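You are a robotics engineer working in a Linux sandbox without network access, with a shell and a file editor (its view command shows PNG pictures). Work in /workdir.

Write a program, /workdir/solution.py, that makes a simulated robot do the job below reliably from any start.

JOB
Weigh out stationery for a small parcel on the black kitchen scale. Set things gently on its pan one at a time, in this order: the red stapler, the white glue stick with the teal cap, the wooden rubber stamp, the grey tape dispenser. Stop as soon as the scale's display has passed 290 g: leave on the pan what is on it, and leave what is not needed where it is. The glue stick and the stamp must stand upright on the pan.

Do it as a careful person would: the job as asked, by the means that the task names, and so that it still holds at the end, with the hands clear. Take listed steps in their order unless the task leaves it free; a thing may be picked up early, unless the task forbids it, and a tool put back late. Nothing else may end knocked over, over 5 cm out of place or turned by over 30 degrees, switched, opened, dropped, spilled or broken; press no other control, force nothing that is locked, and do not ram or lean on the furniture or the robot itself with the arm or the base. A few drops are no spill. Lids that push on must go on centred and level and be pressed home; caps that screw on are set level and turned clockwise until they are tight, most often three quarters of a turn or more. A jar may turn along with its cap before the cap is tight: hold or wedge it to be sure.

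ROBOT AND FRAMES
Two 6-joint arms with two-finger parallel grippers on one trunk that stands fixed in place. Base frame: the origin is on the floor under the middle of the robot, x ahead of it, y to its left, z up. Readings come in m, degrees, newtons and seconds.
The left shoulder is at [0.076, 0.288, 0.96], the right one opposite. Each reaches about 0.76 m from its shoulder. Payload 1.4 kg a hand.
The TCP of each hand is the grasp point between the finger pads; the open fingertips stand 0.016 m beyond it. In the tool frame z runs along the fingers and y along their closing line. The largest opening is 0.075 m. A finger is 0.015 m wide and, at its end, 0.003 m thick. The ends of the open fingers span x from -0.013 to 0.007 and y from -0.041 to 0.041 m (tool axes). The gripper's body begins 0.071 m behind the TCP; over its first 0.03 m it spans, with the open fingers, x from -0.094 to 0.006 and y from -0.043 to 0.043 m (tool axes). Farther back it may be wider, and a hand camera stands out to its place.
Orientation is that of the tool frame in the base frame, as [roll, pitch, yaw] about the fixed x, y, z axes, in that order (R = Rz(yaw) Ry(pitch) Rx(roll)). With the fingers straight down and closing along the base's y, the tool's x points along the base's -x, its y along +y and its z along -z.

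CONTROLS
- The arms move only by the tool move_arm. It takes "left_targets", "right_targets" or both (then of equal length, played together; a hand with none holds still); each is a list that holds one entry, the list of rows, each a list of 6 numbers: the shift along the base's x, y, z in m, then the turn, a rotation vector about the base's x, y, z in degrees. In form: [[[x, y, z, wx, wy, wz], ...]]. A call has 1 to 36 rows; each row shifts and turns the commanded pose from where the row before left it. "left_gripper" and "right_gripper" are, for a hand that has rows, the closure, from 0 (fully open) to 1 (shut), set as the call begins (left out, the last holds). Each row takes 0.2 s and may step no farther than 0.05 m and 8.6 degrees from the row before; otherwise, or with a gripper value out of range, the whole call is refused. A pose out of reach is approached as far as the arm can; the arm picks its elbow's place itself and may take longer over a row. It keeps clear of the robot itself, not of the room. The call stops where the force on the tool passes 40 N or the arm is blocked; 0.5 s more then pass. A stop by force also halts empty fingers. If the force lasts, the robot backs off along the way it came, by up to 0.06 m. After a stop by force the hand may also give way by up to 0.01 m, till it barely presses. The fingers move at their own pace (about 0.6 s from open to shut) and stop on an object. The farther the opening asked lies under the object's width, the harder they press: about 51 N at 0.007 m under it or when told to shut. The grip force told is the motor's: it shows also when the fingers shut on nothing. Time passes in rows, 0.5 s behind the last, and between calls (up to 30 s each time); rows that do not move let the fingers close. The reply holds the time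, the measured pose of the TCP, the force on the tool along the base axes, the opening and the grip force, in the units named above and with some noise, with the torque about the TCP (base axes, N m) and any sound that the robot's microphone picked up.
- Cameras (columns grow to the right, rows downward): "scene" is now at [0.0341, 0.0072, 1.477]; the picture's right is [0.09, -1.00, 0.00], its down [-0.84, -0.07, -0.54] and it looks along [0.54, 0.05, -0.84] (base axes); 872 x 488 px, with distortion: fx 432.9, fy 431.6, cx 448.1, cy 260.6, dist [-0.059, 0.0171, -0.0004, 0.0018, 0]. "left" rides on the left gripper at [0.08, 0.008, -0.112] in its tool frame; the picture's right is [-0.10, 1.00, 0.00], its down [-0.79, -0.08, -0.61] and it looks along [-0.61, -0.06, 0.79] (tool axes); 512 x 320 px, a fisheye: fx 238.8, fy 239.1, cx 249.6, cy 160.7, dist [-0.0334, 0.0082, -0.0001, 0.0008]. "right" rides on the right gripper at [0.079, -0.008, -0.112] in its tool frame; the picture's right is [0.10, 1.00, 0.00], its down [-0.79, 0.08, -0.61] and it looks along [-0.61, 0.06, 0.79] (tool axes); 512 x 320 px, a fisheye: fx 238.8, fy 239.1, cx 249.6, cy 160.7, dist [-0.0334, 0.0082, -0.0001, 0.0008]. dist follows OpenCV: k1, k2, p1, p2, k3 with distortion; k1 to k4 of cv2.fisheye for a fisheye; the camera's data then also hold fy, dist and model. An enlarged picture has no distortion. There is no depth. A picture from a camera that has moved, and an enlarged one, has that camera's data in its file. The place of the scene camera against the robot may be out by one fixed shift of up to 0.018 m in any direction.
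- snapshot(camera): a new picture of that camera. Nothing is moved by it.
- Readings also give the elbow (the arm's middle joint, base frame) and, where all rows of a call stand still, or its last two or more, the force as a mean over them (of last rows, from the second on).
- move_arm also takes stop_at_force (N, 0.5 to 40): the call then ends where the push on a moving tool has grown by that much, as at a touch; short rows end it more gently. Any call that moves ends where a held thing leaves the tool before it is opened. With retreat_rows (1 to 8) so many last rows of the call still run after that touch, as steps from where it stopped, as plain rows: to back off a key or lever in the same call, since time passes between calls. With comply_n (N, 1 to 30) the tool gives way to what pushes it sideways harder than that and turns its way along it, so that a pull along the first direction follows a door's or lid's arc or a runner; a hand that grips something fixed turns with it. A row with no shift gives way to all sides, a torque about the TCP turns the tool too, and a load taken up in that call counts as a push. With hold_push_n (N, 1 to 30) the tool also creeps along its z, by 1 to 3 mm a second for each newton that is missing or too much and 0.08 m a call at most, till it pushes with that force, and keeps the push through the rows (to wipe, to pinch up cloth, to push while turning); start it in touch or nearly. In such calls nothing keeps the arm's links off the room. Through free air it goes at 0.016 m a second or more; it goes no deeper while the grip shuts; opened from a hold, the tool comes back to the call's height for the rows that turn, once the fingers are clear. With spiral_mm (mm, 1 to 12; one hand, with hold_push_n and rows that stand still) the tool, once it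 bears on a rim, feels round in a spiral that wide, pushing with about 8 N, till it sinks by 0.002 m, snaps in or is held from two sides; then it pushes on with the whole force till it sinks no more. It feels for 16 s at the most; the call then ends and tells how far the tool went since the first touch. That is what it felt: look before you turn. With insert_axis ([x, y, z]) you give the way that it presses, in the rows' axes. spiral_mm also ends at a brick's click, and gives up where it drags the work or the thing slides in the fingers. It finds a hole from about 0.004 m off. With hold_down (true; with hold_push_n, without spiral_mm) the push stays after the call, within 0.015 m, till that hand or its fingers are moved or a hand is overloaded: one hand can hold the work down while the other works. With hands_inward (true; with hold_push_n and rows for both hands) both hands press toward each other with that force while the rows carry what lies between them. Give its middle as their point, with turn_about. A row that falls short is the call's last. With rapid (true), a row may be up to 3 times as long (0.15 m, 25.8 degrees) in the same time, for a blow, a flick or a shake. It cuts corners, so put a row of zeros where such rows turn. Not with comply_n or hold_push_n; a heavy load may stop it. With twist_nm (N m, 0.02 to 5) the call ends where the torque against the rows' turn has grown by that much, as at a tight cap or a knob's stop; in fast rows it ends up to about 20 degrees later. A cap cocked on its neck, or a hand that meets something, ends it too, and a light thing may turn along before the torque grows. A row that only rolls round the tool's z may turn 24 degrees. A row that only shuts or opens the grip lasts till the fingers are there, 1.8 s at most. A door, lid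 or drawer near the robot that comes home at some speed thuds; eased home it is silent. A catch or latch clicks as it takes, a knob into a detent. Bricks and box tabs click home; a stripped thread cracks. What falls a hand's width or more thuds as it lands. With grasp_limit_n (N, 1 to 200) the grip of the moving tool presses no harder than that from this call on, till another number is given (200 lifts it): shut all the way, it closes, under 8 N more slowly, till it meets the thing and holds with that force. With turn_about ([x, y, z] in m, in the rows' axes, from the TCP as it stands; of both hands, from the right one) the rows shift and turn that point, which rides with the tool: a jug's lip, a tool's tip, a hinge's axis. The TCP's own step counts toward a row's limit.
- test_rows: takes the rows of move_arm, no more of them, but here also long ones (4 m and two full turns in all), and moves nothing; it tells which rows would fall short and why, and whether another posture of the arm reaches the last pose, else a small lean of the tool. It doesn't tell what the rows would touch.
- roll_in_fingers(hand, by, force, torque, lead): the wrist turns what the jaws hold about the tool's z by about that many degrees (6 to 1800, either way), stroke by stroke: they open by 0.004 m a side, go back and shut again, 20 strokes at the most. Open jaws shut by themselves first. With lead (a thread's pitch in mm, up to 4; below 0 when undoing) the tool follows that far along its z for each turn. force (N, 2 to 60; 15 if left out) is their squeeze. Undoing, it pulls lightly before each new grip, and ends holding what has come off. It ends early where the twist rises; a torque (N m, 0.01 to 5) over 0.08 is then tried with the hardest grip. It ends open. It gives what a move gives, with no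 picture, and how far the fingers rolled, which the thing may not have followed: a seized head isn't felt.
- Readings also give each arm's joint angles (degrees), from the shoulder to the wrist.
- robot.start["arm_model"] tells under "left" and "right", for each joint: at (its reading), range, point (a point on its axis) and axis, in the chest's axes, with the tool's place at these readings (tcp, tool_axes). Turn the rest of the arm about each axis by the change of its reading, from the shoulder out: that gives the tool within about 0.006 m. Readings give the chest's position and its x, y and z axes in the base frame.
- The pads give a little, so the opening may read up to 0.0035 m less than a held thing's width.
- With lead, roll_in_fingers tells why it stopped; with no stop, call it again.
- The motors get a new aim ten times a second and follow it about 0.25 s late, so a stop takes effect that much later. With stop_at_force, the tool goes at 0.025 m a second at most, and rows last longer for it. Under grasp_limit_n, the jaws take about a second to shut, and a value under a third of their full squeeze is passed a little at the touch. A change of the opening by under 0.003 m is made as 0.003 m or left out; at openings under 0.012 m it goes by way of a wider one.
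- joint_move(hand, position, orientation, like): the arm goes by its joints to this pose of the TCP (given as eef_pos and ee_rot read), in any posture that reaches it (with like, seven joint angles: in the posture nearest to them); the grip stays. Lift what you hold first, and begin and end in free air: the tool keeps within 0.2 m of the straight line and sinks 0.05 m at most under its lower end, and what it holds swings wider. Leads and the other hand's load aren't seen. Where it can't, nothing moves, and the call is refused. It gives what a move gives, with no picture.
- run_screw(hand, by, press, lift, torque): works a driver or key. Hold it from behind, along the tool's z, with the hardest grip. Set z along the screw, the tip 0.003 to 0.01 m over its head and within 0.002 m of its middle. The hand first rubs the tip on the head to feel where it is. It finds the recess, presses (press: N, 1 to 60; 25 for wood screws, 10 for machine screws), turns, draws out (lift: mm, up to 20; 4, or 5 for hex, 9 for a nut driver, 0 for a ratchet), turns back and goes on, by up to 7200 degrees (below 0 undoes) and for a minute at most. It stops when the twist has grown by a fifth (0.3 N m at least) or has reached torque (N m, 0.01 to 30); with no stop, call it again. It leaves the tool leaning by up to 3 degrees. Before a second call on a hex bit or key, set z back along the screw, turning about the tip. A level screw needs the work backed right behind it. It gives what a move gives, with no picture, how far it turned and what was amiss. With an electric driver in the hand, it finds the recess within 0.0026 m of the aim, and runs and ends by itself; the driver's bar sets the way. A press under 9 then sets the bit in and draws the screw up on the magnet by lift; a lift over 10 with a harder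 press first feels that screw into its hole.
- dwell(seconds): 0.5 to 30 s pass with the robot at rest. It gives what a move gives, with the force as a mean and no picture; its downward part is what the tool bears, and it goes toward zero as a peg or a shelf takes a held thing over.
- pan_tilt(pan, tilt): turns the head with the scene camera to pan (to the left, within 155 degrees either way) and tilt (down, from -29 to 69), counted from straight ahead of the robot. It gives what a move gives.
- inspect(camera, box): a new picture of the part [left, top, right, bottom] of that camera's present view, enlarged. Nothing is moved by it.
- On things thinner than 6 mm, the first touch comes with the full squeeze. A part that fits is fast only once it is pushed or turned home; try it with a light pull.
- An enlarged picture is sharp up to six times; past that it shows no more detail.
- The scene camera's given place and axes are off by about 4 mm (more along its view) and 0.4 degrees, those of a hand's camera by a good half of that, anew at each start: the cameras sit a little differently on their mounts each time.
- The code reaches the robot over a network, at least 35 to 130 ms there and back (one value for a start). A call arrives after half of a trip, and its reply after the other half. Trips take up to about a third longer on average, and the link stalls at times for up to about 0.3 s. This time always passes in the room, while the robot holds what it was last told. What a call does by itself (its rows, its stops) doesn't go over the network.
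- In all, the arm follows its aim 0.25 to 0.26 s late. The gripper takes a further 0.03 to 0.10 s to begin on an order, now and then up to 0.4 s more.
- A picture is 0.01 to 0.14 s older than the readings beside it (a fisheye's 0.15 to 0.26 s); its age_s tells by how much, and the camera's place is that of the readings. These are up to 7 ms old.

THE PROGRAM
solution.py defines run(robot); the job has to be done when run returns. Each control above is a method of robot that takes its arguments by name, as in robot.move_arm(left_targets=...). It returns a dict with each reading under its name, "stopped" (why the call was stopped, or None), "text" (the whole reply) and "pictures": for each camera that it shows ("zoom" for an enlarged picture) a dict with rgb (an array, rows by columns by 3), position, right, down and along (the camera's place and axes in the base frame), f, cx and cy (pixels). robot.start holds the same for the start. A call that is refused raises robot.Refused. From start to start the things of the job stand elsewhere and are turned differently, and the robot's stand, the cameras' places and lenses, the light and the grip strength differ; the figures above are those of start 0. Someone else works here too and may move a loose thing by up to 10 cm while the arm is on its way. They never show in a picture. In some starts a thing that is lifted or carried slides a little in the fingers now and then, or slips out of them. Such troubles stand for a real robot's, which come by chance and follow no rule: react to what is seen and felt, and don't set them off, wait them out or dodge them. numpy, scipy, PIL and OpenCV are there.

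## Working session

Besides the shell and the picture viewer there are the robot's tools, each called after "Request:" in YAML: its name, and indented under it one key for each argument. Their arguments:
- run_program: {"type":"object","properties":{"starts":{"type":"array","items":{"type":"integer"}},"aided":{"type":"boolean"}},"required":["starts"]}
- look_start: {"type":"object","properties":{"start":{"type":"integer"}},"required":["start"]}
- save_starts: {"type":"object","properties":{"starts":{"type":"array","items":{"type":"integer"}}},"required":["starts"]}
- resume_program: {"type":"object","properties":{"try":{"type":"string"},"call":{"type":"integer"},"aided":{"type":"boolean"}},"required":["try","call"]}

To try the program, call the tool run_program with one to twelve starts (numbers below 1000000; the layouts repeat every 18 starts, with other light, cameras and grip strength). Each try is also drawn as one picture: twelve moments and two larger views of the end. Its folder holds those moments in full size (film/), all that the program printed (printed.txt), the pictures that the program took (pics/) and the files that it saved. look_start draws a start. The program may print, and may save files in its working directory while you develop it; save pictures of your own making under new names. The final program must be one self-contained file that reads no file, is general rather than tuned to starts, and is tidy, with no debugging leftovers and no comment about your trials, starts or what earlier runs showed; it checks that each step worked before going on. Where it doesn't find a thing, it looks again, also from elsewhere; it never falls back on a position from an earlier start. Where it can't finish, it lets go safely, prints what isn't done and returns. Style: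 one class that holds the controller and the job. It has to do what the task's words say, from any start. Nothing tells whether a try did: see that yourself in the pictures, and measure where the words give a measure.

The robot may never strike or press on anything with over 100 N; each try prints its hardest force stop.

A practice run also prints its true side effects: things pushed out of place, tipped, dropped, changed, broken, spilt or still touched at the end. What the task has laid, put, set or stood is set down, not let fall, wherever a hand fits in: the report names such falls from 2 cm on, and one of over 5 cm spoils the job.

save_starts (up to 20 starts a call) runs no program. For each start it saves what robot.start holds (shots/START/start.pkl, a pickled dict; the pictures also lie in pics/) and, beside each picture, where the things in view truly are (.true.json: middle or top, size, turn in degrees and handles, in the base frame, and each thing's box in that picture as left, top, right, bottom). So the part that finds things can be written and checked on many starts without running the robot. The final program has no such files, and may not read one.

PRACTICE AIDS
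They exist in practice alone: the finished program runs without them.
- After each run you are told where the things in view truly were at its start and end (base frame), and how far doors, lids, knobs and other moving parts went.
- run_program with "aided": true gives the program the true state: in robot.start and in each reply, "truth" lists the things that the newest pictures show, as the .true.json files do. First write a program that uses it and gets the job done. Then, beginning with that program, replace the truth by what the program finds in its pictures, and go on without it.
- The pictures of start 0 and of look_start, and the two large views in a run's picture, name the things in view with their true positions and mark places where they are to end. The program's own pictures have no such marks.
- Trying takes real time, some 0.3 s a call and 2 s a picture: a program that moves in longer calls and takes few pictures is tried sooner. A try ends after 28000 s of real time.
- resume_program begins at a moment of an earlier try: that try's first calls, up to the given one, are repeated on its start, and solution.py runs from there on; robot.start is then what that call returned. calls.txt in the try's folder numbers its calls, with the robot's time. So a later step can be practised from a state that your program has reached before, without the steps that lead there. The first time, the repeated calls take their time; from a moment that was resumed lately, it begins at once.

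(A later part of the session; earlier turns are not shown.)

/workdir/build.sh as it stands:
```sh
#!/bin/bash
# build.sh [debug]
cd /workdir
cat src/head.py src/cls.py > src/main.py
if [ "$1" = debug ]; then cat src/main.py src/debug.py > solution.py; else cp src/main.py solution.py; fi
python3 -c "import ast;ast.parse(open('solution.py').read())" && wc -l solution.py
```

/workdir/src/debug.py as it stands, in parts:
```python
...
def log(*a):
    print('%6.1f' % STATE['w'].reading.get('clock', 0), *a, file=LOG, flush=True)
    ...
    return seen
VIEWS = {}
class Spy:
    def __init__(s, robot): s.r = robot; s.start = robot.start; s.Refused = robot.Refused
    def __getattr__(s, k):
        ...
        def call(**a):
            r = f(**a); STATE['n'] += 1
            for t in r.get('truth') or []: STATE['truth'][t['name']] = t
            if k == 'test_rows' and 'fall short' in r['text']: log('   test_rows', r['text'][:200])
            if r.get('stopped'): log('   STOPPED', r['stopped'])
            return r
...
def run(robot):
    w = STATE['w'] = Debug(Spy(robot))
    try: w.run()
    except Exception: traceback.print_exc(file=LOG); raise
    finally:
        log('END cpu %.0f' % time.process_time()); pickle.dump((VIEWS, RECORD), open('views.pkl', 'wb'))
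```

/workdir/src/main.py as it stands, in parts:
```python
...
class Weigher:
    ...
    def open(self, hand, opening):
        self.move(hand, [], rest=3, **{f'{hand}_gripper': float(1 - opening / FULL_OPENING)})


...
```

View /workdir/runs/009_start2/film.png

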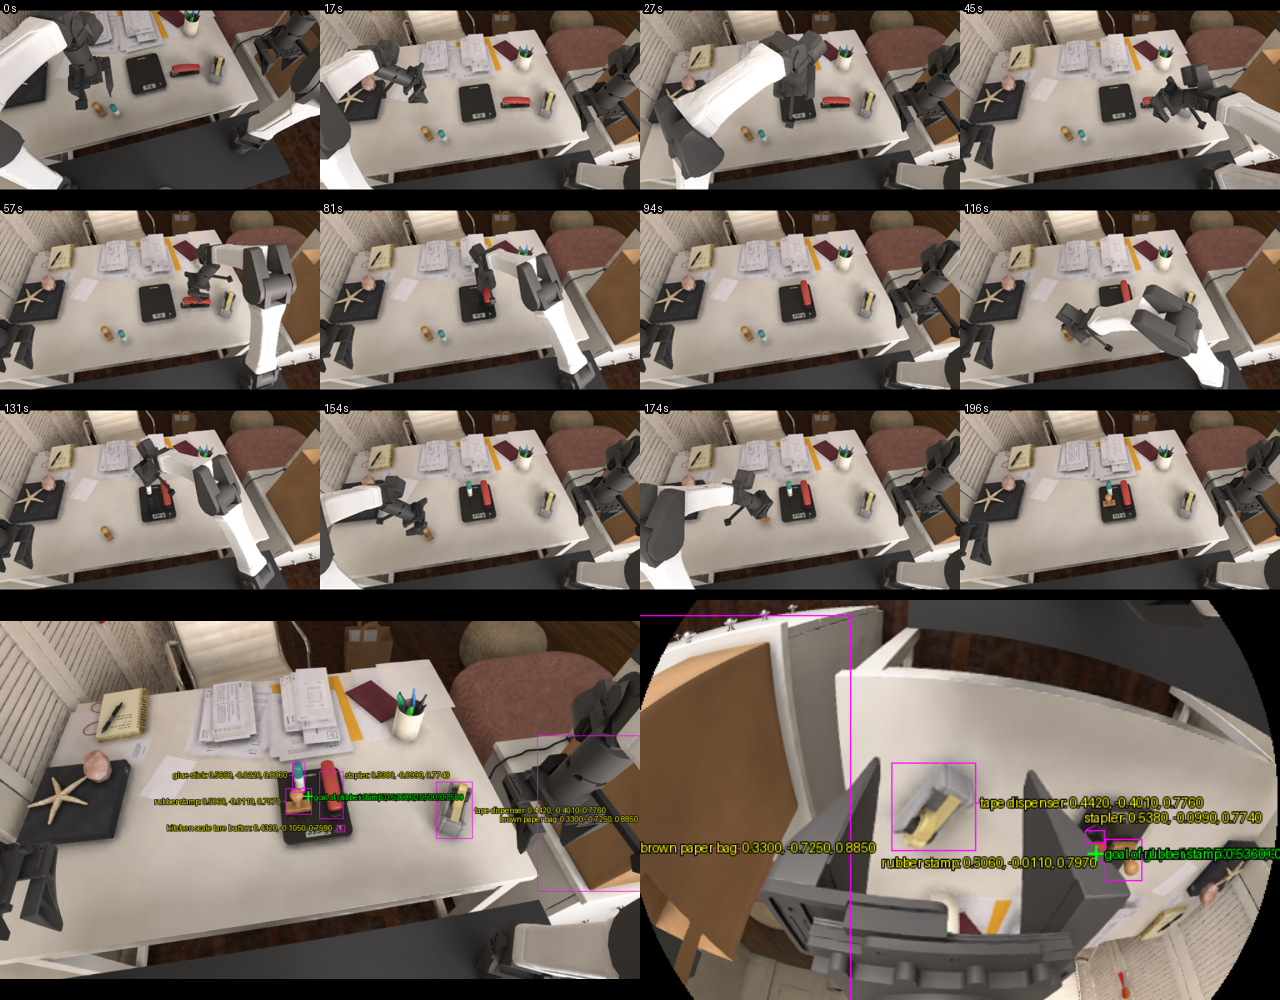

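```bash
cd /workdir; cut -c1-190 runs/009_start2/log.txt | head -230
```

```text
   2.4    move left 1 [ 199.  391. 1000.] miss [-0.7 1.0 -0.3 | 0.6 -0.1 -0.1] w 75.1 f 0 F [0.8, 0.5, -0.9]
   3.8    move right 1 [ 203. -391.  998.] miss [3.2 -1.2 -1.7 | -0.1 -0.1 -0.0] w 75.1 f 0 F [2.1, -2.1, 1.7]
   3.8 SURVEY
   3.8    recognise #6 scale at [520. -55. 759.] m0.97 v1.00 s186 (0.507 -0.056 0.745 yaw -1 lean 0.2)
   3.8   find scale 
   3.8    recognise #7 stapler at [ 465. -300.  770.] m0.90 v1.00 s137 (0.460 -0.252 0.746 yaw -97 lean 0.3)
   3.8   find stapler 
   3.8    recognise #8 glue stick at [350. 125. 787.] m0.92 v1.00 s86 (0.330 0.116 0.745 yaw -2 lean 0.1)
   3.8   find glue stick 
   3.8    recognise #9 rubber stamp at [ 710. -210.  778.] m0.25 v1.00 s49 (0.726 -0.203 0.745 yaw -87 lean 0.9)
   3.8    recognise #10 rubber stamp at [380. 200. 778.] m0.95 v1.00 s152 (0.369 0.192 0.746 yaw -155 lean 0.6)
   3.8   find rubber stamp 
   3.8    recognise #11 tape dispenser at [ 470. -440.  772.] m0.69 v1.00 s100 (0.431 -0.409 0.745 yaw -32 lean 0.3)
   3.8   find tape dispenser 
   3.8 MAKE_SURE_OF scale
   3.8     fit #12 scene display m0.99 v1.00 s150 [0.3 -0.1 -1.2 | -0.0 0.1 0.1]
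   3.8    display scene 0
   3.8     fit #14 scene display m0.99 v1.00 s150 [0.3 -0.1 -1.2 | -0.0 0.1 0.1]
   3.8    display scene 0
  14.1    move left 1 [428.  -4. 944.] miss [-0.5 -0.1 2.8 | -0.9 0.5 0.3] w 75.1 f 0 F [-4.6, 4.5, -2.4]
  16.5    move left 1 [473. 164. 938.] miss [-1.2 -2.3 0.3 | 0.6 -0.9 -0.1] w 75.1 f 0 F [-3.6, 0.6, -1.4]
  19.9    move left 1 [288. -86. 938.] miss [3.4 3.7 0.1 | -0.6 -0.3 -0.6] w 75.1 f 0 F [-0.2, 4.8, -1.7]
  22.0    move left 1 [327.  74. 936.] miss [0.7 -3.4 -2.2 | -0.1 -0.2 0.6] w 75.1 f 0 F [2.0, -2.8, 1.0]
  24.4    move left 1 [480.  62. 971.] miss [-5.8 -0.4 -1.2 | 0.6 0.1 -0.3] w 75.1 f 0 F [-11.6, 4.6, -5.1]
  27.4    move left 1 [ 365.  -41. 1007.] miss [2.2 1.8 3.3 | -0.8 -0.8 -0.2] w 75.1 f 0 F [-4.1, 6.9, -3.5]
  30.7    move left 1 [201. 390. 996.] miss [1.2 0.2 -3.5 | 0.8 0.4 -0.3] w 75.1 f 0 F [-1.8, -2.1, -1.0]
  30.7 SURVEY
  30.7     fit #28 scene scale m0.98 v1.00 s131 [0.1 0.5 1.0 | -0.1 0.2 0.0]
  30.7     fit #28 scene stapler m0.66 v1.00 s43 [0.8 -1.1 -0.9 | 0.3 0.1 0.9]
  30.7     fit #28 scene glue stick m0.77 v1.00 s21 [-0.3 -0.6 -0.0 | -0.2 0.1 0.3]
  30.7     fit #28 scene rubber stamp m0.66 v1.00 s29 [2.1 0.9 -0.5 | 0.2 -0.3 0.2]
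  30.7     fit #28 scene tape dispenser m0.67 v1.00 s34 [-0.1 -0.6 -0.6 | -0.2 0.6 -0.5]
  30.7     fit #16 left fingers m0.56 v0.97 s180 [0.3 0.7 -0.2 | 0.1 -0.0 -0.1]
  30.7     fit #18 left fingers m0.56 v0.96 s179 [0.3 0.7 -0.4 | 0.0 0.0 -0.0]
  30.7     fit #20 left fingers m0.56 v0.97 s180 [0.3 0.8 -0.2 | 0.0 -0.0 -0.0]
  30.7     fit #22 left fingers m0.55 v0.97 s175 [0.3 0.7 -0.2 | 0.0 0.0 -0.0]
  30.7     fit #24 left fingers m0.51 v0.97 s165 [0.3 0.7 -0.2 | 0.0 -0.0 -0.0]
  30.7     fit #26 left fingers m0.53 v0.97 s169 [0.3 0.7 -0.2 | 0.0 0.0 -0.1]
  30.7     fit #16 left scale m0.80 v1.00 s146 [7.1 -15.8 4.0 | -4.0 -0.0 0.5]
  30.7    sight left 1 error [-6.8 3.2 -0.5 | 3.7 -0.1 -0.4] change [-6.8 3.2 -0.5 | 3.7 -0.1 -0.4]
  30.7     fit #18 left scale m0.90 v1.00 s111 [2.6 5.8 -3.8 | 0.0 -0.4 0.1]
  30.7    sight left 2 error [-9.4 -6.2 -0.2 | 3.0 1.8 -0.9] change [-0.8 -4.9 3.6 | -0.1 0.4 -0.1]
  30.7     fit #20 left scale m0.95 v1.00 s143 [-1.8 -2.2 0.3 | -0.6 0.6 0.2]
  30.7    sight left 3 error [-2.0 6.7 4.9 | 4.3 -1.9 -1.0] change [-0.5 1.5 -1.5 | 0.3 -0.4 -0.0]
  30.7     fit #22 left scale m0.93 v1.00 s109 [-0.2 2.7 -0.5 | -0.1 0.2 0.3]
  30.7    sight left 4 error [-4.7 2.5 -3.5 | 3.9 0.2 0.2] change [-0.1 -1.5 0.5 | 0.0 -0.1 -0.2]
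  30.7     fit #24 left scale m0.94 v0.99 s135 [5.5 -0.5 4.6 | -0.7 -0.5 -0.1]
  30.7    sight left 5 error [-11.6 -1.8 -1.4 | 4.1 1.3 -1.2] change [-3.6 -0.7 -3.4 | 0.3 0.5 0.0]
  30.7     fit #26 left scale m0.97 v1.00 s158 [-2.8 0.4 -0.0 | -0.0 0.3 0.0]
  30.7    sight left 6 error [-4.4 4.1 1.8 | 4.4 -0.6 -0.9] change [1.5 -0.3 -0.2 | 0.0 -0.2 0.0]
  34.3    move right 1 [414. -96. 945.] miss [-6.0 -1.7 3.4 | 0.1 0.4 -0.3] w 75.1 f 0 F [-3.3, -1.6, -0.4]
  36.6    move right 1 [ 436. -269.  935.] miss [0.6 0.9 -3.5 | -0.5 -0.3 -0.2] w 75.1 f 0 F [-3.9, 1.5, -0.9]
  40.0    move right 1 [296.  14. 940.] miss [2.1 -0.7 1.9 | 0.2 -0.6 0.6] w 75.1 f 0 F [0.6, -1.9, 0.3]
  43.3    move right 1 [ 482. -110.  959.] miss [-1.1 1.6 4.1 | -0.2 -0.6 -0.2] w 75.1 f 0 F [3.1, 1.8, 1.9]
  45.5    move right 1 [ 342. -204.  933.] miss [3.2 1.3 -4.8 | -0.3 -0.0 0.4] w 75.1 f 0 F [4.5, 1.7, 1.5]
  47.4    move right 1 [ 282. -102.  937.] miss [-4.8 -1.3 -1.4 | 0.6 -0.3 0.3] w 75.1 f 0 F [0.9, -1.2, -0.9]
  50.0    move right 1 [ 203. -387. 1001.] miss [3.2 3.0 1.0 | -0.1 0.2 -0.4] w 75.1 f 0 F [-2.7, 1.5, -2.7]
  50.0 SURVEY
  50.0     fit #42 scene scale m0.98 v1.00 s131 [0.1 0.4 0.9 | -0.1 0.2 0.0]
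  50.0     fit #42 scene stapler m0.71 v1.00 s47 [0.7 -0.6 -0.4 | 0.1 0.0 0.7]
  50.0     fit #42 scene glue stick m0.71 v1.00 s20 [-0.2 0.1 0.1 | -0.1 0.2 0.3]
  50.0     fit #42 scene rubber stamp m0.66 v1.00 s29 [1.5 0.7 -0.0 | 0.0 0.0 1.1]
  50.0     fit #42 scene tape dispenser m0.71 v1.00 s35 [-0.3 -0.6 -0.7 | -0.3 0.7 -0.5]
  50.0     fit #30 right fingers m0.60 v0.96 s190 [-1.0 0.4 -1.0 | -0.0 -0.0 0.0]
  50.0     fit #32 right fingers m0.66 v0.96 s208 [-1.0 0.4 -0.9 | -0.0 -0.0 0.0]
  50.0     fit #34 right fingers m0.64 v0.96 s203 [-1.0 0.4 -1.0 | -0.0 -0.0 0.0]
  50.0     fit #36 right fingers m0.64 v0.96 s201 [-1.0 0.4 -0.9 | -0.0 -0.1 0.0]
  50.0     fit #38 right fingers m0.62 v0.96 s197 [-1.1 0.4 -0.9 | -0.0 -0.0 0.0]
  50.0     fit #40 right fingers m0.59 v0.96 s187 [-1.0 0.4 -0.9 | 0.0 -0.0 0.0]
  50.0     fit #30 right scale m0.98 v1.00 s166 [3.2 8.8 -10.6 | 1.0 2.1 1.1]
  50.0    sight right 1 error [-11.6 -3.2 8.0 | -1.0 -2.0 -1.1] change [-11.6 -3.2 8.0 | -1.0 -2.0 -1.1]
  50.0     fit #32 right scale m0.97 v1.00 s117 [-3.5 1.3 -6.7 | -0.5 1.2 0.3]
  50.0    sight right 2 error [-14.5 -4.0 6.6 | -1.8 -1.4 -0.5] change [-1.4 -2.7 2.8 | 0.5 -1.1 -0.3]
  50.0     fit #34 right scale m0.81 v1.00 s124 [2.1 0.9 0.7 | 0.9 0.5 0.1]
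  50.0    sight right 3 error [-11.6 -0.9 9.3 | 0.1 -2.3 -0.7] change [-4.1 1.6 -1.5 | -0.4 -0.3 -0.1]
  50.0     fit #36 right scale m0.95 v1.00 s154 [-0.9 -0.9 2.8 | 0.4 0.3 0.1]
  50.0    sight right 4 error [-11.3 -3.4 7.3 | -1.2 -2.0 -0.5] change [0.7 1.3 -2.4 | -0.2 -0.0 -0.0]
  50.0     fit #38 right scale m0.94 v1.00 s106 [-0.3 -1.8 -4.3 | -0.0 0.1 -0.1]
  50.0    sight right 5 error [-12.7 -2.3 8.2 | -1.2 -1.8 -1.3] change [0.2 1.2 3.4 | 0.1 -0.1 0.1]
  50.0     fit #40 right scale m0.96 v1.00 s132 [0.2 1.7 -1.6 | 0.4 0.4 -0.2]
  50.0    sight right 6 error [-12.1 -1.9 9.2 | -0.3 -2.2 -1.3] change [-0.8 -1.2 0.3 | -0.2 -0.3 0.1]
  50.0 MOUNTS [array([-0.3, -0.7,  0.2]), array([ 1. , -0.4,  0.9])] [array([-1.2, -0.1,  0.2,  2.9,  3. ,  0.9]), array([-0.5, -0.7,  0.2, -0.7, -1.8, -0.4])]
  50.0 TAKE stapler
  50.0 MAKE_SURE_OF stapler
  50.0 PLAN stapler right (0.460 -0.252 0.746 yaw -97 lean 0.3) heading 83 tilt 20 0.1s
  53.8    move right 1 [ 458. -257.  923.] miss [-1.9 -5.0 1.5 | -0.3 -0.4 -0.4] w 75.1 f 0 F [-5.9, 0.3, -1.4]
  53.8 CLOSE_IN right stapler
  53.8     fit #45 scene scale m0.98 v1.00 s131 [0.1 0.5 0.9 | -0.1 0.2 0.0]
  53.8     fit #45 scene glue stick m0.78 v1.00 s22 [-0.1 -0.2 0.3 | 0.0 0.3 -0.3]
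  53.8     fit #45 scene rubber stamp m0.68 v1.00 s30 [1.1 0.6 -0.0 | 0.2 0.1 1.0]
  53.8     fit #45 scene tape dispenser m0.73 v1.00 s37 [-0.7 -0.2 -0.9 | -0.1 0.8 -0.5]
  55.3    move right 0 [ 458. -257.  923.] miss [-1.8 -5.0 1.6 | -0.3 -0.4 -0.4] w 75.1 f 0 F [-5.8, 0.5, -1.4]
  55.3     fit #47 right stapler m0.88 v1.00 s133 [-0.7 0.2 -0.7 | -0.2 0.1 0.6]
  55.3   spot (0.459 -0.252 0.745 yaw -96 lean 0.6) vs truth [-3.8 -2.3] yaw 0 tilt 0
  57.3    move right 1 [ 463. -252.  842.] miss [3.4 0.1 5.0 | 0.0 -0.5 0.2] w 75.1 f 0 F [-0.9, -0.3, 1.0]
  58.4    move right 1 [ 462. -251.  839.] miss [2.5 0.2 1.6 | 0.0 -0.3 0.2] w 75.1 f 0 F [-0.6, 0.4, 1.6]
  59.4    move right 1 [ 461. -252.  837.] miss [1.5 -0.1 0.5 | -0.1 -0.1 0.1] w 75.1 f 0 F [-0.2, 0.5, 1.9]
  59.4     fit #51 right stapler m0.86 v1.00 s129 [1.0 0.2 0.3 | 0.3 0.1 -0.1]
  59.4   spot (0.460 -0.252 0.745 yaw -96 lean 0.4) vs truth [-2.7 -2.3] yaw -0 tilt 0
  61.0    move right 1 [ 462. -251.  787.] miss [1.0 0.4 -0.5 | 0.0 0.0 0.1] w 75.1 f 0 F [-0.1, 0.5, 1.6]
  61.0     fit #53 right stapler m0.75 v1.00 s113 [0.8 -0.6 -0.1 | 0.6 -0.2 -0.2]
  61.0   spot (0.461 -0.252 0.745 yaw -96 lean 0.4) vs truth [-2.1 -3.2] yaw -0 tilt 0
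  64.2    move right 0 [ 461. -251.  784.] miss [0.1 0.6 -2.9 | -0.0 0.4 0.2] w 34.8 f 42 F [-1.4, -1.8, -0.2]
  64.2 DELIVER
  65.4    move right 1 [ 452. -251.  786.] miss [-8.6 0.2 -14.0 | -0.1 2.2 0.0] w 34.8 f 41 F [-5.3, -0.9, -3.6]
  66.7    move right 1 [ 455. -252.  793.] miss [-5.4 -0.9 -7.4 | 0.1 1.3 -0.1] w 34.8 f 41 F [5.3, 0.2, -5.3]
  67.7    move right 1 [ 459. -252.  798.] miss [-1.9 -0.8 -2.5 | 0.0 0.4 -0.2] w 34.8 f 42 F [0.0, -0.6, -3.6]
  68.7    move right 1 [ 461. -251.  800.] miss [-0.1 0.1 -0.3 | 0.0 -0.0 -0.0] w 34.8 f 41 F [0.7, -1.1, -3.9]
  68.7     fit #59 scene scale m0.98 v1.00 s131 [0.2 0.4 0.9 | -0.1 0.2 0.0]
  68.7     fit #59 scene glue stick m0.72 v1.00 s20 [-0.5 -0.4 -0.2 | -0.1 -0.0 0.1]
  68.7     fit #59 scene rubber stamp m0.69 v1.00 s30 [2.0 0.8 -0.2 | 0.1 -0.1 0.4]
  68.7     fit #59 scene tape dispenser m0.73 v0.84 s31 [0.2 -0.1 -0.3 | -0.2 0.3 -0.1]
  68.7     fit #60 right stapler m0.76 v0.76 s87 [-1.0 -0.2 -2.1 | 0.1 -0.2 -0.1]
  68.7     fit #60 right scale m0.89 v0.35 s37 [-0.2 -1.1 1.0 | 0.5 0.2 0.3]
  68.7    sight right 7 error [-12.1 -4.3 7.6 | -1.9 -1.7 -0.1] change [0.2 0.6 -0.5 | -0.2 -0.1 0.0]
  68.7   carry (0.461 -0.251 0.760 yaw -96 lean 0.4) vs truth [-1.4 -2.1] yaw -0 tilt 0 -> scale (0.018 -0.040 0.018 yaw 180 lean 0.0) 17 top 36
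  75.6    move right 10 [ 499. -165.  831.] miss [1.2 -1.8 10.5 | -1.8 -0.6 0.1] w 34.8 f 41 F [-9.6, -2.2, -1.2]
  75.6     fit #62 scene scale m0.98 v0.86 s112 [0.3 0.4 0.7 | -0.0 0.2 0.1]
  75.6     fit #62 scene glue stick m0.67 v1.00 s19 [-0.8 -0.6 0.0 | -0.1 0.2 -0.2]
  75.6     fit #62 scene rubber stamp m0.70 v1.00 s31 [1.5 0.6 -0.2 | 0.0 -0.0 0.4]
  75.6     fit #62 scene tape dispenser m0.33 v0.45 s8 [0.7 0.1 0.0 | 0.0 0.0 0.1]
  75.6    recognise #63 tape dispenser at [ 400. -395.  772.] m0.38 v0.47 s28 (0.433 -0.417 0.745 yaw 146 lean 0.1)
  75.6   find tape dispenser LOST
  75.6     fit #64 right stapler m0.74 v0.75 s85 [-0.1 0.1 0.2 | -0.0 -0.3 -0.2]
  75.6     fit #64 right scale m0.95 v0.74 s110 [0.1 0.4 1.5 | 0.0 -0.2 0.1]
  75.6    sight right 8 error [-11.4 -4.7 7.6 | -1.6 -1.8 -0.7] change [-0.1 -0.4 -1.0 | -0.1 0.1 -0.0]
  75.6   carry (0.498 -0.167 0.790 yaw -143 lean 1.7) vs truth [-4.3 -0.2] yaw -0 tilt 2 -> scale (0.018 -0.050 0.018 yaw 180 lean 0.0) 9 top 36
  80.7    move right 9 [ 528. -106.  820.] miss [2.0 0.1 -0.3 | -0.7 -0.3 0.1] w 34.8 f 41 F [-1.4, 0.3, -2.2]
  80.7     fit #66 scene scale m0.97 v0.72 s94 [0.3 0.4 0.7 | -0.0 0.2 0.1]
  80.7     fit #66 scene glue stick m0.71 v1.00 s20 [1.2 0.2 0.2 | -0.0 0.2 0.4]
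  80.7     fit #66 scene rubber stamp m0.66 v1.00 s29 [1.5 0.8 -0.1 | 0.3 0.1 0.4]
  80.7   find tape dispenser LOST
  80.7     fit #67 right stapler m0.78 v0.76 s90 [-0.0 -0.1 0.1 | 0.1 -0.0 0.1]
  80.7     fit #67 right scale m0.98 v0.83 s95 [1.2 1.4 1.9 | -0.0 -0.2 0.1]
  80.7    sight right 9 error [-11.5 -5.4 7.4 | -1.4 -1.8 -0.7] change [-1.0 -1.2 -1.8 | -0.1 0.1 -0.0]
  80.7   carry (0.526 -0.108 0.778 yaw 179 lean 0.8) vs truth [-3.4  0.4] yaw -1 tilt 1 -> scale (0.018 -0.050 0.018 yaw 180 lean 0.0) 3 top 36
  80.7 LOWER right
  80.7     fit #68 scene display m0.99 v1.00 s150 [0.4 -0.2 -1.3 | -0.0 0.1 0.1]
  80.7    display scene 0
  82.8    move right 1 [ 527. -106.  811.] miss [1.1 0.6 3.2 | -0.3 -0.2 0.0] w 34.8 f 41 F [-1.5, -1.8, -1.9]
  83.8    move right 1 [ 525. -106.  806.] miss [-1.2 0.5 -1.9 | -0.0 0.1 0.1] w 34.8 f 41 F [6.2, 2.7, -1.2]
  83.8     fit #71 scene display m0.99 v1.00 s150 [0.4 -0.2 -1.3 | -0.0 0.1 0.1]
  83.8    display scene 0
  84.8    move right 1 [ 524. -106.  805.] miss [-1.3 -0.1 1.1 | -0.0 0.2 0.1] w 34.8 f 41 F [-5.0, -2.9, -1.5]
  84.8     fit #73 scene display m0.99 v1.00 s150 [0.4 -0.2 -1.4 | -0.0 0.1 0.1]
  84.8    display scene 0
  85.9    move right 1 [ 525. -106.  803.] miss [-1.0 -0.1 0.1 | -0.0 0.3 -0.2] w 34.8 f 41 F [-6.3, -3.6, -0.2]
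  85.9     fit #75 scene display m0.99 v1.00 s150 [0.4 -0.2 -1.3 | -0.0 0.1 0.1]
  85.9    display scene 180
  85.9     fit #76 right stapler m0.78 v0.76 s90 [0.0 0.0 0.0 | 0.0 -0.0 -0.0]
  85.9 RELEASE right
  88.5    move right 0 [ 524. -106.  803.] miss [-1.4 0.0 0.1 | -0.0 0.3 -0.2] w 74.7 f 0 F [0.0, 0.2, -0.5]
  90.3    move right 1 [ 533. -102.  930.] miss [8.3 4.1 8.0 | 1.0 -2.1 0.2] w 74.7 f 0 F [-2.7, -1.1, 0.7]
  93.6    move right 1 [ 200. -389.  996.] miss [-0.4 0.9 -4.5 | -0.3 0.7 -0.6] w 74.7 f 0 F [1.9, -0.8, 0.6]
  93.6 SURVEY
  93.6     fit #80 scene scale m0.90 v1.00 s124 [0.2 0.4 0.9 | -0.1 0.2 0.1]
  93.6    recognise #81 stapler at [ 495. -110.  770.] m0.90 v1.00 s135 (0.523 -0.105 0.763 yaw 180 lean 0.0)
  93.6   find stapler vs truth [-4.5 -0. ] yaw -0 tilt 0
  93.6     fit #80 scene glue stick m0.76 v1.00 s20 [-0.2 -0.5 -0.2 | -0.1 -0.1 0.4]
  93.6     fit #80 scene rubber stamp m0.69 v1.00 s30 [1.5 0.5 -0.0 | 0.2 0.0 0.9]
  93.6    recognise #82 tape dispenser at [ 470. -440.  772.] m0.67 v1.00 s98 (0.431 -0.409 0.745 yaw -32 lean 0.3)
  93.6   find tape dispenser vs truth [-0.3 -1.7] yaw -1 tilt 0
  93.6 MAKE_SURE_OF scale
  93.6 MAKE_SURE_OF stapler
  93.6     fit #83 scene display m0.99 v1.00 s150 [0.4 -0.1 -1.3 | -0.0 0.1 0.1]
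  93.6    display scene 230
  93.6     fit #85 scene display m0.99 v1.00 s150 [0.4 -0.1 -1.3 | -0.0 0.1 0.1]
  93.6    display scene 230
  93.6 TAKE glue stick
  93.6 MAKE_SURE_OF glue stick
  93.6 PLAN glue stick right (0.330 0.116 0.745 yaw -2 lean 0.1) heading 45 tilt 35 0.5s
 101.6    move right 1 [327. 108. 928.] miss [-2.5 -7.2 7.2 | -0.0 -0.1 0.1] w 74.7 f 0 F [-2.8, -4.7, -1.5]
 101.6 CLOSE_IN right glue stick
 101.6     fit #98 scene scale m0.58 v0.23 s18 [0.6 0.2 0.0 | 0.0 -0.0 0.1]
 101.6     fit #98 scene stapler m0.65 v0.42 s18 [0.7 0.7 0.0 | -0.0 -0.0 -1.4]
 101.6     fit #98 scene rubber stamp m0.62 v0.53 s15 [0.9 0.6 -0.0 | -0.1 -0.1 1.9]
 101.6     fit #98 scene tape dispenser m0.00 v0.60 s0 [0.0 0.0 0.0 | 0.0 0.0 0.0]
 101.6   find tape dispenser LOST
 103.1    move right 0 [327. 109. 928.] miss [-2.9 -6.9 7.2 | 0.0 -0.0 0.1] w 74.7 f 0 F [-2.2, -3.8, -0.5]
 103.1     fit #100 right glue stick m0.92 v1.00 s71 [1.4 4.8 2.2 | 0.6 0.1 -0.0]
 103.1   spot (0.331 0.120 0.747 yaw -2 lean 0.6) vs truth [3.8 6.3] yaw 157 tilt 0
 104.7    move right 1 [335. 125. 868.] miss [3.8 5.7 -1.0 | -0.0 -0.4 0.2] w 74.7 f 0 F [0.9, -0.6, 2.3]
 105.7    move right 1 [332. 120. 861.] miss [0.8 0.5 -7.9 | -0.7 0.1 0.2] w 74.7 f 0 F [4.0, 5.3, -0.9]
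 106.7    move right 1 [331. 119. 862.] miss [-0.5 -0.3 -7.1 | -0.6 0.3 -0.2] w 74.7 f 0 F [2.4, 3.0, -0.9]
 107.7    move right 1 [331. 120. 868.] miss [-0.6 -0.1 -1.6 | 0.0 -0.1 -0.2] w 74.7 f 0 F [3.8, 4.6, -1.1]
 107.7     fit #105 right glue stick m0.85 v1.00 s86 [0.2 1.0 2.0 | 0.3 -0.2 0.1]
 107.7   spot (0.331 0.121 0.749 yaw -2 lean 0.9) vs truth [3.9 7.1] yaw 157 tilt 0
 109.3    move right 1 [332. 123. 831.] miss [0.8 2.5 10.0 | 0.9 -0.4 0.0] w 74.7 f 0 F [0.2, 0.4, 1.9]
 110.3    move right 1 [331. 121. 824.] miss [-0.0 0.7 2.7 | 0.4 -0.1 -0.1] w 74.7 f 0 F [-0.7, -1.0, 0.3]
 111.3    move right 1 [331. 121. 823.] miss [-0.1 0.3 1.9 | 0.4 -0.2 -0.1] w 74.7 f 0 F [0.9, 1.1, 1.8]
 112.3    move right 1 [331. 120. 821.] miss [-0.0 -0.2 0.1 | 0.1 -0.2 0.3] w 74.7 f 0 F [-1.7, -0.4, 0.9]
 112.3     fit #110 right glue stick m0.78 v1.00 s96 [0.7 -1.0 -0.6 | 0.2 -0.2 -0.1]
 112.3   spot (0.332 0.121 0.749 yaw -2 lean 1.1) vs truth [4.5 5.9] yaw 157 tilt 0
 116.1    move right 0 [330. 120. 820.] miss [-1.1 -0.9 -1.7 | -0.2 0.1 0.4] w 23.3 f 33 F [-1.1, -2.0, 1.4]
 116.1 DELIVER
 117.3    move right 1 [329. 115. 821.] miss [-1.4 -4.4 -14.4 | -1.2 0.9 -0.2] w 23.3 f 32 F [0.9, 2.9, -2.9]
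 118.6    move right 1 [329. 116. 830.] miss [-1.6 -3.1 -6.0 | -1.0 0.6 -0.1] w 23.3 f 33 F [2.6, 2.4, -3.3]
 119.6    move right 1 [330. 118. 833.] miss [-0.3 -1.5 -2.1 | -0.5 0.4 -0.1] w 23.3 f 32 F [-0.3, 0.7, -2.3]
 120.6    move right 1 [330. 119. 836.] miss [0.0 -0.4 0.5 | -0.1 0.1 -0.0] w 23.3 f 32 F [1.6, 3.1, -1.7]
 120.6     fit #116 scene scale m0.90 v0.44 s55 [0.2 0.4 0.5 | -0.1 -0.0 0.1]
 120.6     fit #116 scene stapler m0.74 v0.85 s40 [1.6 -0.1 -0.5 | -0.0 0.0 -0.5]
 120.6     fit #116 scene rubber stamp m0.65 v0.47 s14 [1.2 0.9 0.1 | 0.2 0.1 1.3]
 120.6    recognise #117 tape dispenser at [ 470. -440.  772.] m0.38 v0.70 s39 (0.430 -0.409 0.745 yaw -36 lean 0.3)
 120.6   find tape dispenser LOST
 120.6     fit #118 right glue stick m0.86 v0.65 s55 [-1.8 -0.2 -1.2 | 0.1 -0.6 -0.1]
 120.6     fit #118 right scale m0.00 v0.00 s0 [0.0 0.0 0.0 | 0.0 0.0 0.0]
 120.6    sight right 9 error [-8.0 1.1 9.5 | -0.0 -2.2 -1.2] change [0.0 0.0 0.0 | 0.0 0.0 0.0]
 120.6   carry (0.331 0.120 0.765 yaw -2 lean 1.1) vs truth [4.3 6. ] yaw 157 tilt 0 -> scale (0.048 0.030 0.018 yaw -10 lean 0.0) 25 top 36
 124.3    move right 10 [416.  70. 848.] miss [1.5 5.5 15.6 | 1.7 -1.5 -0.2] w 23.3 f 33 F [-3.8, -3.1, 0.3]
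 124.3     fit #120 scene scale m0.75 v0.17 s20 [0.7 0.8 0.2 | 0.0 0.0 0.1]
 124.3     fit #120 scene stapler m0.00 v0.00 s0 [0.0 0.0 0.0 | 0.0 0.0 0.0]
 124.3     fit #120 scene rubber stamp m0.63 v1.00 s28 [1.9 0.9 -0.1 | 0.1 -0.1 0.3]
 124.3   find tape dispenser LOST
 124.3     fit #121 right glue stick m0.69 v0.64 s30 [-0.5 0.2 1.0 | -0.0 0.4 0.0]
 124.3     fit #121 right scale m0.86 v0.93 s39 [2.4 2.5 0.9 | 0.3 -0.0 -0.2]
 124.3    sight right 10 error [-10.9 -3.6 8.5 | -0.4 -2.1 -1.3] change [-2.4 -2.5 -0.9 | -0.0 0.1 0.0]
 124.3   carry (0.416 0.071 0.776 yaw -5 lean 2.4) vs truth [1.8 1.2] yaw 157 tilt 2 -> scale (0.048 0.030 0.018 yaw -10 lean 0.0) 17 top 36
 128.0    move right 10 [491.  12. 850.] miss [-1.6 -1.6 -2.0 | -0.2 0.0 -0.1] w 23.3 f 33 F [-5.2, -2.0, 0.2]
 128.0     fit #123 scene scale m0.88 v0.48 s59 [0.2 0.4 0.8 | 0.0 0.1 -0.1]
 128.0     fit #123 scene stapler m0.91 v0.19 s12 [0.1 -0.1 -0.1 | 0.0 -0.0 -1.0]
 128.0     fit #123 scene rubber stamp m0.66 v1.00 s29 [1.5 0.8 -0.4 | 0.2 -0.1 0.9]
 128.0   find tape dispenser LOST
 128.0     fit #124 right glue stick m0.82 v0.68 s58 [1.2 0.2 2.0 | -0.1 0.1 0.1]
 128.0     fit #124 right scale m0.93 v0.82 s33 [0.6 -1.0 0.7 | 0.1 0.2 -0.0]
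 128.0    sight right 11 error [-11.6 -3.8 7.8 | -0.8 -2.1 -1.3] change [-0.8 0.8 -0.6 | -0.0 -0.1 -0.0]
 128.0   carry (0.492 0.015 0.776 yaw -9 lean 0.9) vs truth [1.4 0.7] yaw 157 tilt 0 -> scale (0.048 0.030 0.018 yaw -10 lean 0.0) 9 top 36
 131.2    move right 9 [555. -26. 856.] miss [0.3 1.6 1.7 | -0.1 -0.1 0.4] w 23.3 f 33 F [-8.0, -3.3, -0.9]
 131.2     fit #126 scene scale m0.97 v0.74 s96 [0.2 0.5 0.8 | -0.0 0.2 0.1]
 131.2     fit #126 scene stapler m0.69 v0.55 s24 [2.6 -1.1 0.1 | 0.0 0.0 -0.1]
 131.2     fit #126 scene rubber stamp m0.64 v1.00 s28 [1.6 0.9 -0.2 | 0.2 -0.0 0.5]
```

```bash
cd /workdir; python3 - <<'E'
s=open('src/debug.py').read()
def rep(a,b,n=1):
    global s
    assert s.count(a)==n,(s.count(a),a)
    s=s.replace(a,b)
rep("            if r.get('stopped'): log(","            if k == 'move_arm': MOVES.append((a, {x: y for x, y in r.items() if x not in ('truth', 'text', 'pictures')}, STATE['w'].held))\n            if r.get('stopped'): log(")
rep("VIEWS = {}\n","VIEWS = {}; MOVES = []\n")
rep("pickle.dump((VIEWS, RECORD), open('views.pkl', 'wb'))","pickle.dump((VIEWS, RECORD), open('views.pkl', 'wb'))\n        pickle.dump((MOVES, {x: y for x, y in robot.start.items() if x != 'pictures'}), open('moves.pkl', 'wb'))")
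open('src/debug.py','w').write(s)
E
./build.sh debug; cut -c1-190 runs/009_start2/log.txt | sed -n '231,400p' | grep -v 'fit #.* scene' | head -90; du -sh runs/009_start2; df -h . | tail -1
```

```text
1312 solution.py
 131.2   find tape dispenser LOST
 131.2     fit #127 right glue stick m0.86 v0.68 s74 [-0.4 0.1 1.0 | -0.1 0.4 0.0]
 131.2     fit #127 right scale m0.92 v0.61 s11 [1.4 0.3 -0.3 | 0.2 -0.0 -0.1]
 131.2    sight right 12 error [-11.7 -4.2 8.1 | -1.1 -1.9 -1.3] change [-0.7 -0.1 -0.1 | -0.0 0.0 0.0]
 131.2   carry (0.556 -0.025 0.782 yaw -10 lean 0.4) vs truth [1.5 0.5] yaw 158 tilt 1 -> scale (0.048 0.030 0.018 yaw -10 lean 0.0) 3 top 36
 131.2 LOWER right
 131.2    display scene 230
 133.3    move right 1 [555. -28. 846.] miss [0.7 0.9 4.0 | -0.2 0.1 0.2] w 23.3 f 33 F [-0.3, 1.2, 0.9]
 134.3    move right 1 [554. -29. 842.] miss [0.3 0.0 -0.3 | -0.2 0.1 0.1] w 23.3 f 32 F [0.7, 0.6, 1.4]
 134.3    display scene 230
 135.3    move right 1 [555. -29. 839.] miss [1.2 -0.9 -0.8 | 0.1 -0.0 -0.2] w 23.3 f 32 F [0.8, 1.9, 0.3]
 135.3    display scene 230
 136.3    move right 1 [554. -29. 836.] miss [0.5 -0.5 -0.7 | 0.1 -0.1 -0.1] w 23.3 f 32 F [0.5, -0.8, 0.8]
 136.3    display scene 331
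 136.3     fit #136 right glue stick m0.84 v0.67 s88 [-0.1 -0.0 0.1 | -0.0 0.0 0.0]
 136.3 RELEASE right
 138.2    move right 0 [555. -29. 837.] miss [1.1 -0.2 -0.6 | 0.4 -0.3 -0.1] w 74.7 f 0 F [-0.8, -0.5, 0.6]
 139.8    move right 1 [553. -29. 906.] miss [-2.0 -0.3 -14.6 | -0.6 1.1 0.1] w 74.7 f 0 F [-0.7, -0.4, -2.8]
 143.2    move right 1 [ 202. -393. 1008.] miss [2.4 -2.6 8.2 | -0.1 -1.1 -0.2] w 74.7 f 0 F [2.9, 0.2, 1.0]
 143.2 SURVEY
 143.2    recognise #141 glue stick at [595. -30. 787.] m0.96 v1.00 s165 (0.556 -0.029 0.762 yaw 6 lean 0.2)
 143.2   find glue stick vs truth [ 1.5 -0.7] yaw 174 tilt 0
 143.2    recognise #142 tape dispenser at [ 470. -440.  772.] m0.68 v1.00 s99 (0.431 -0.409 0.745 yaw -32 lean 0.4)
 143.2   find tape dispenser vs truth [-0.3 -1.8] yaw -1 tilt 0
 143.2 MAKE_SURE_OF scale
 143.2 MAKE_SURE_OF stapler
 143.2 MAKE_SURE_OF glue stick
 143.2    display scene 270
 143.2    display scene 270
 143.2 TAKE rubber stamp
 143.2 MAKE_SURE_OF rubber stamp
 143.2 PLAN rubber stamp left (0.369 0.192 0.746 yaw -155 lean 0.6) heading -90 tilt 30 0.4s
 150.0    move left 1 [366. 194. 923.] miss [-3.7 1.7 1.7 | 0.4 0.2 0.6] w 75.1 f 0 F [-2.5, 0.0, -0.4]
 150.0 CLOSE_IN left rubber stamp
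 151.5    move left 0 [366. 194. 923.] miss [-3.6 1.6 1.7 | 0.4 0.2 0.6] w 75.1 f 0 F [-3.1, 0.9, 0.0]
 151.5     fit #153 left rubber stamp m0.98 v1.00 s115 [-1.1 1.2 -1.0 | 0.7 -0.3 -0.1]
 151.5   spot (0.368 0.193 0.745 yaw -155 lean 0.4) vs truth [1.  1.6] yaw 179 tilt 0
 153.3    move left 1 [374. 192. 860.] miss [5.4 -0.5 3.5 | -0.2 -0.4 -0.4] w 75.1 f 0 F [0.0, 0.6, 1.1]
 154.3    move left 1 [369. 193. 854.] miss [0.4 0.2 -2.0 | -0.2 0.1 -0.3] w 75.1 f 0 F [1.6, -0.4, 0.3]
 155.3    move left 1 [368. 193. 853.] miss [-0.2 -0.2 -2.6 | -0.2 0.3 0.1] w 75.1 f 0 F [3.4, 0.5, 0.3]
 156.4    move left 1 [367. 192. 854.] miss [-1.5 -1.0 -2.4 | -0.0 0.3 0.1] w 75.1 f 0 F [3.7, 1.0, -0.3]
 156.4     fit #158 left rubber stamp m0.96 v1.00 s139 [0.2 -0.4 -0.7 | -0.2 -0.1 -0.3]
 156.4   spot (0.368 0.193 0.744 yaw -155 lean 0.1) vs truth [1.2 1.3] yaw 179 tilt 0
 157.9    move left 1 [370. 192. 809.] miss [1.6 -0.4 4.1 | 0.1 -0.9 -0.0] w 75.1 f 0 F [0.2, 0.3, 1.0]
 158.9    move left 1 [369. 192. 807.] miss [0.5 -0.5 1.7 | 0.1 -0.4 -0.1] w 75.1 f 0 F [0.3, -0.6, 1.6]
 158.9     fit #161 left rubber stamp m0.95 v1.00 s159 [-0.0 0.4 -1.5 | -0.3 0.1 0.1]
 158.9   spot (0.368 0.193 0.743 yaw -155 lean 0.3) vs truth [1.2 2. ] yaw 179 tilt 0
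 160.2    move left 1 [367. 194. 803.] miss [-2.1 0.0 -0.9 | 0.5 0.4 -0.1] w 75.1 f 0 F [-1.9, 0.6, 0.9]
 161.2    move left 1 [368. 194. 803.] miss [-1.0 -0.2 -1.1 | 0.3 0.4 -0.1] w 75.1 f 0 F [0.8, -0.5, -0.4]
 161.2     fit #164 left rubber stamp m0.95 v1.00 s160 [0.3 1.6 0.3 | -0.0 -0.0 0.2]
 161.2   spot (0.369 0.195 0.743 yaw -155 lean 0.4) vs truth [1.4 3.6] yaw 179 tilt 0
 164.8    move left 0 [368. 194. 803.] miss [-0.7 -0.1 -1.0 | 0.2 0.4 -0.1] w 30.0 f 30 F [-2.5, 0.2, 0.3]
 164.8 DELIVER
 166.0    move left 1 [364. 194. 813.] miss [-3.5 0.6 -6.4 | 0.2 1.2 0.0] w 30.0 f 31 F [0.2, -1.4, -3.4]
 167.0    move left 1 [367. 195. 817.] miss [-0.7 1.6 -2.0 | -0.0 0.3 0.2] w 30.0 f 31 F [0.9, -0.2, -3.1]
 168.0    move left 1 [369. 194. 819.] miss [0.8 0.8 0.5 | -0.0 -0.0 0.1] w 30.0 f 31 F [1.9, 0.1, -1.9]
 168.0     fit #170 left rubber stamp m0.95 v0.78 s125 [0.5 -0.2 -0.2 | 0.1 -0.6 0.5]
 168.0     fit #170 left scale m0.79 v0.28 s25 [-1.9 2.0 -3.6 | 0.2 -0.3 -0.2]
 168.0    sight left 6 error [-9.7 -2.5 0.1 | 3.4 1.9 -1.4] change [0.0 0.0 0.0 | 0.0 0.0 0.0]
 168.0   carry (0.369 0.196 0.760 yaw -155 lean 1.0) vs truth [1.2 3.6] yaw 179 tilt 0 -> scale (-0.012 0.040 0.018 yaw -90 lean 0.0) 23 top 36
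 173.2    move left 10 [423. 107. 826.] miss [1.0 -0.5 4.8 | 0.0 -0.8 -0.4] w 30.0 f 31 F [-3.6, 3.0, -0.8]
 173.2     fit #173 left rubber stamp m0.90 v0.78 s119 [-0.0 -0.1 -0.1 | -1.2 0.0 -0.1]
 173.2     fit #173 left scale m0.87 v0.45 s51 [-2.0 -0.5 -2.6 | 0.1 0.1 -0.1]
 173.2    sight left 7 error [-6.6 -0.9 0.2 | 3.7 1.1 -0.5] change [1.6 0.2 1.9 | -0.1 -0.1 0.1]
 173.2   carry (0.425 0.109 0.768 yaw -128 lean 1.9) vs truth [1.4 0.5] yaw 179 tilt 1 -> scale (-0.012 0.040 0.018 yaw -90 lean 0.0) 14 top 36
 179.9    move left 14 [501. -17. 843.] miss [2.6 -0.1 2.6 | -0.2 -0.5 -0.2] w 30.0 f 31 F [-4.3, 5.1, -1.3]
 179.9     fit #176 left rubber stamp m0.91 v0.78 s119 [-0.5 0.0 0.8 | 0.0 0.6 -0.3]
 179.9     fit #176 left scale m0.90 v0.84 s186 [-0.2 -1.6 0.5 | 0.0 -0.0 -0.0]
 179.9    sight left 8 error [-7.4 1.3 -1.0 | 4.1 0.6 -0.2] change [0.2 1.6 -0.4 | -0.0 0.0 0.0]
 179.9   carry (0.499 -0.015 0.782 yaw -91 lean 0.2) vs truth [-0.1  0.2] yaw 179 tilt 1 -> scale (-0.012 0.040 0.018 yaw -90 lean 0.0) 3 top 36
 179.9 LOWER left
 179.9    display scene 270
 182.0    move left 1 [499. -18. 832.] miss [1.6 -1.1 3.6 | 0.1 -0.2 0.2] w 30.0 f 31 F [0.9, 0.8, 1.9]
 183.0    move left 1 [498. -17. 828.] miss [0.2 -0.2 -0.3 | 0.1 -0.0 0.2] w 30.0 f 31 F [-0.3, 0.5, 1.7]
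 183.0    display scene 270
 184.1    move left 1 [497. -16. 824.] miss [-0.5 0.6 -1.7 | 0.1 -0.0 0.2] w 30.0 f 31 F [0.7, 0.1, 2.6]
 184.1    display scene 270
 185.1    move left 1 [497. -16. 823.] miss [-0.2 0.9 1.0 | -0.2 0.1 0.0] w 30.0 f 31 F [2.2, -1.7, -0.4]
 185.1    display scene 270
 186.2    move left 1 [497. -18. 822.] miss [-0.8 -0.9 0.7 | -0.1 -0.1 -0.1] w 30.0 f 31 F [-8.9, 5.9, 0.7]
 186.2    display scene 345
 186.2     fit #187 left rubber stamp m0.93 v0.78 s121 [-0.4 0.2 0.4 | 0.2 0.2 -0.1]
 186.2 RELEASE left
 188.0    move left 0 [498. -18. 822.] miss [0.3 -1.4 0.7 | -0.1 -0.2 -0.1] w 74.7 f 0 F [-2.8, 2.3, 0.4]
 189.6    move left 1 [498. -18. 908.] miss [0.7 0.3 -14.2 | 0.6 0.8 0.0] w 74.7 f 0 F [-2.0, 2.7, -1.3]
 193.0    move left 1 [ 197.  388. 1008.] miss [-2.5 -1.7 8.4 | -0.5 -0.2 0.1] w 74.7 f 0 F [1.2, -0.7, -0.4]
 193.0 SURVEY
 193.0    recognise #192 rubber stamp at [ 710. -210.  778.] m0.25 v1.00 s49 (0.726 -0.203 0.745 yaw 93 lean 0.9)
 193.0    recognise #193 rubber stamp at [495. -25. 778.] m0.96 v1.00 s193 (0.495 -0.018 0.763 yaw 89 lean 0.5)
 193.0   find rubber stamp vs truth [ 0.2 -0.1] yaw -1 tilt 0
105M	runs/009_start2
/dev/vda        252G  2.1G   80G   3% /
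```

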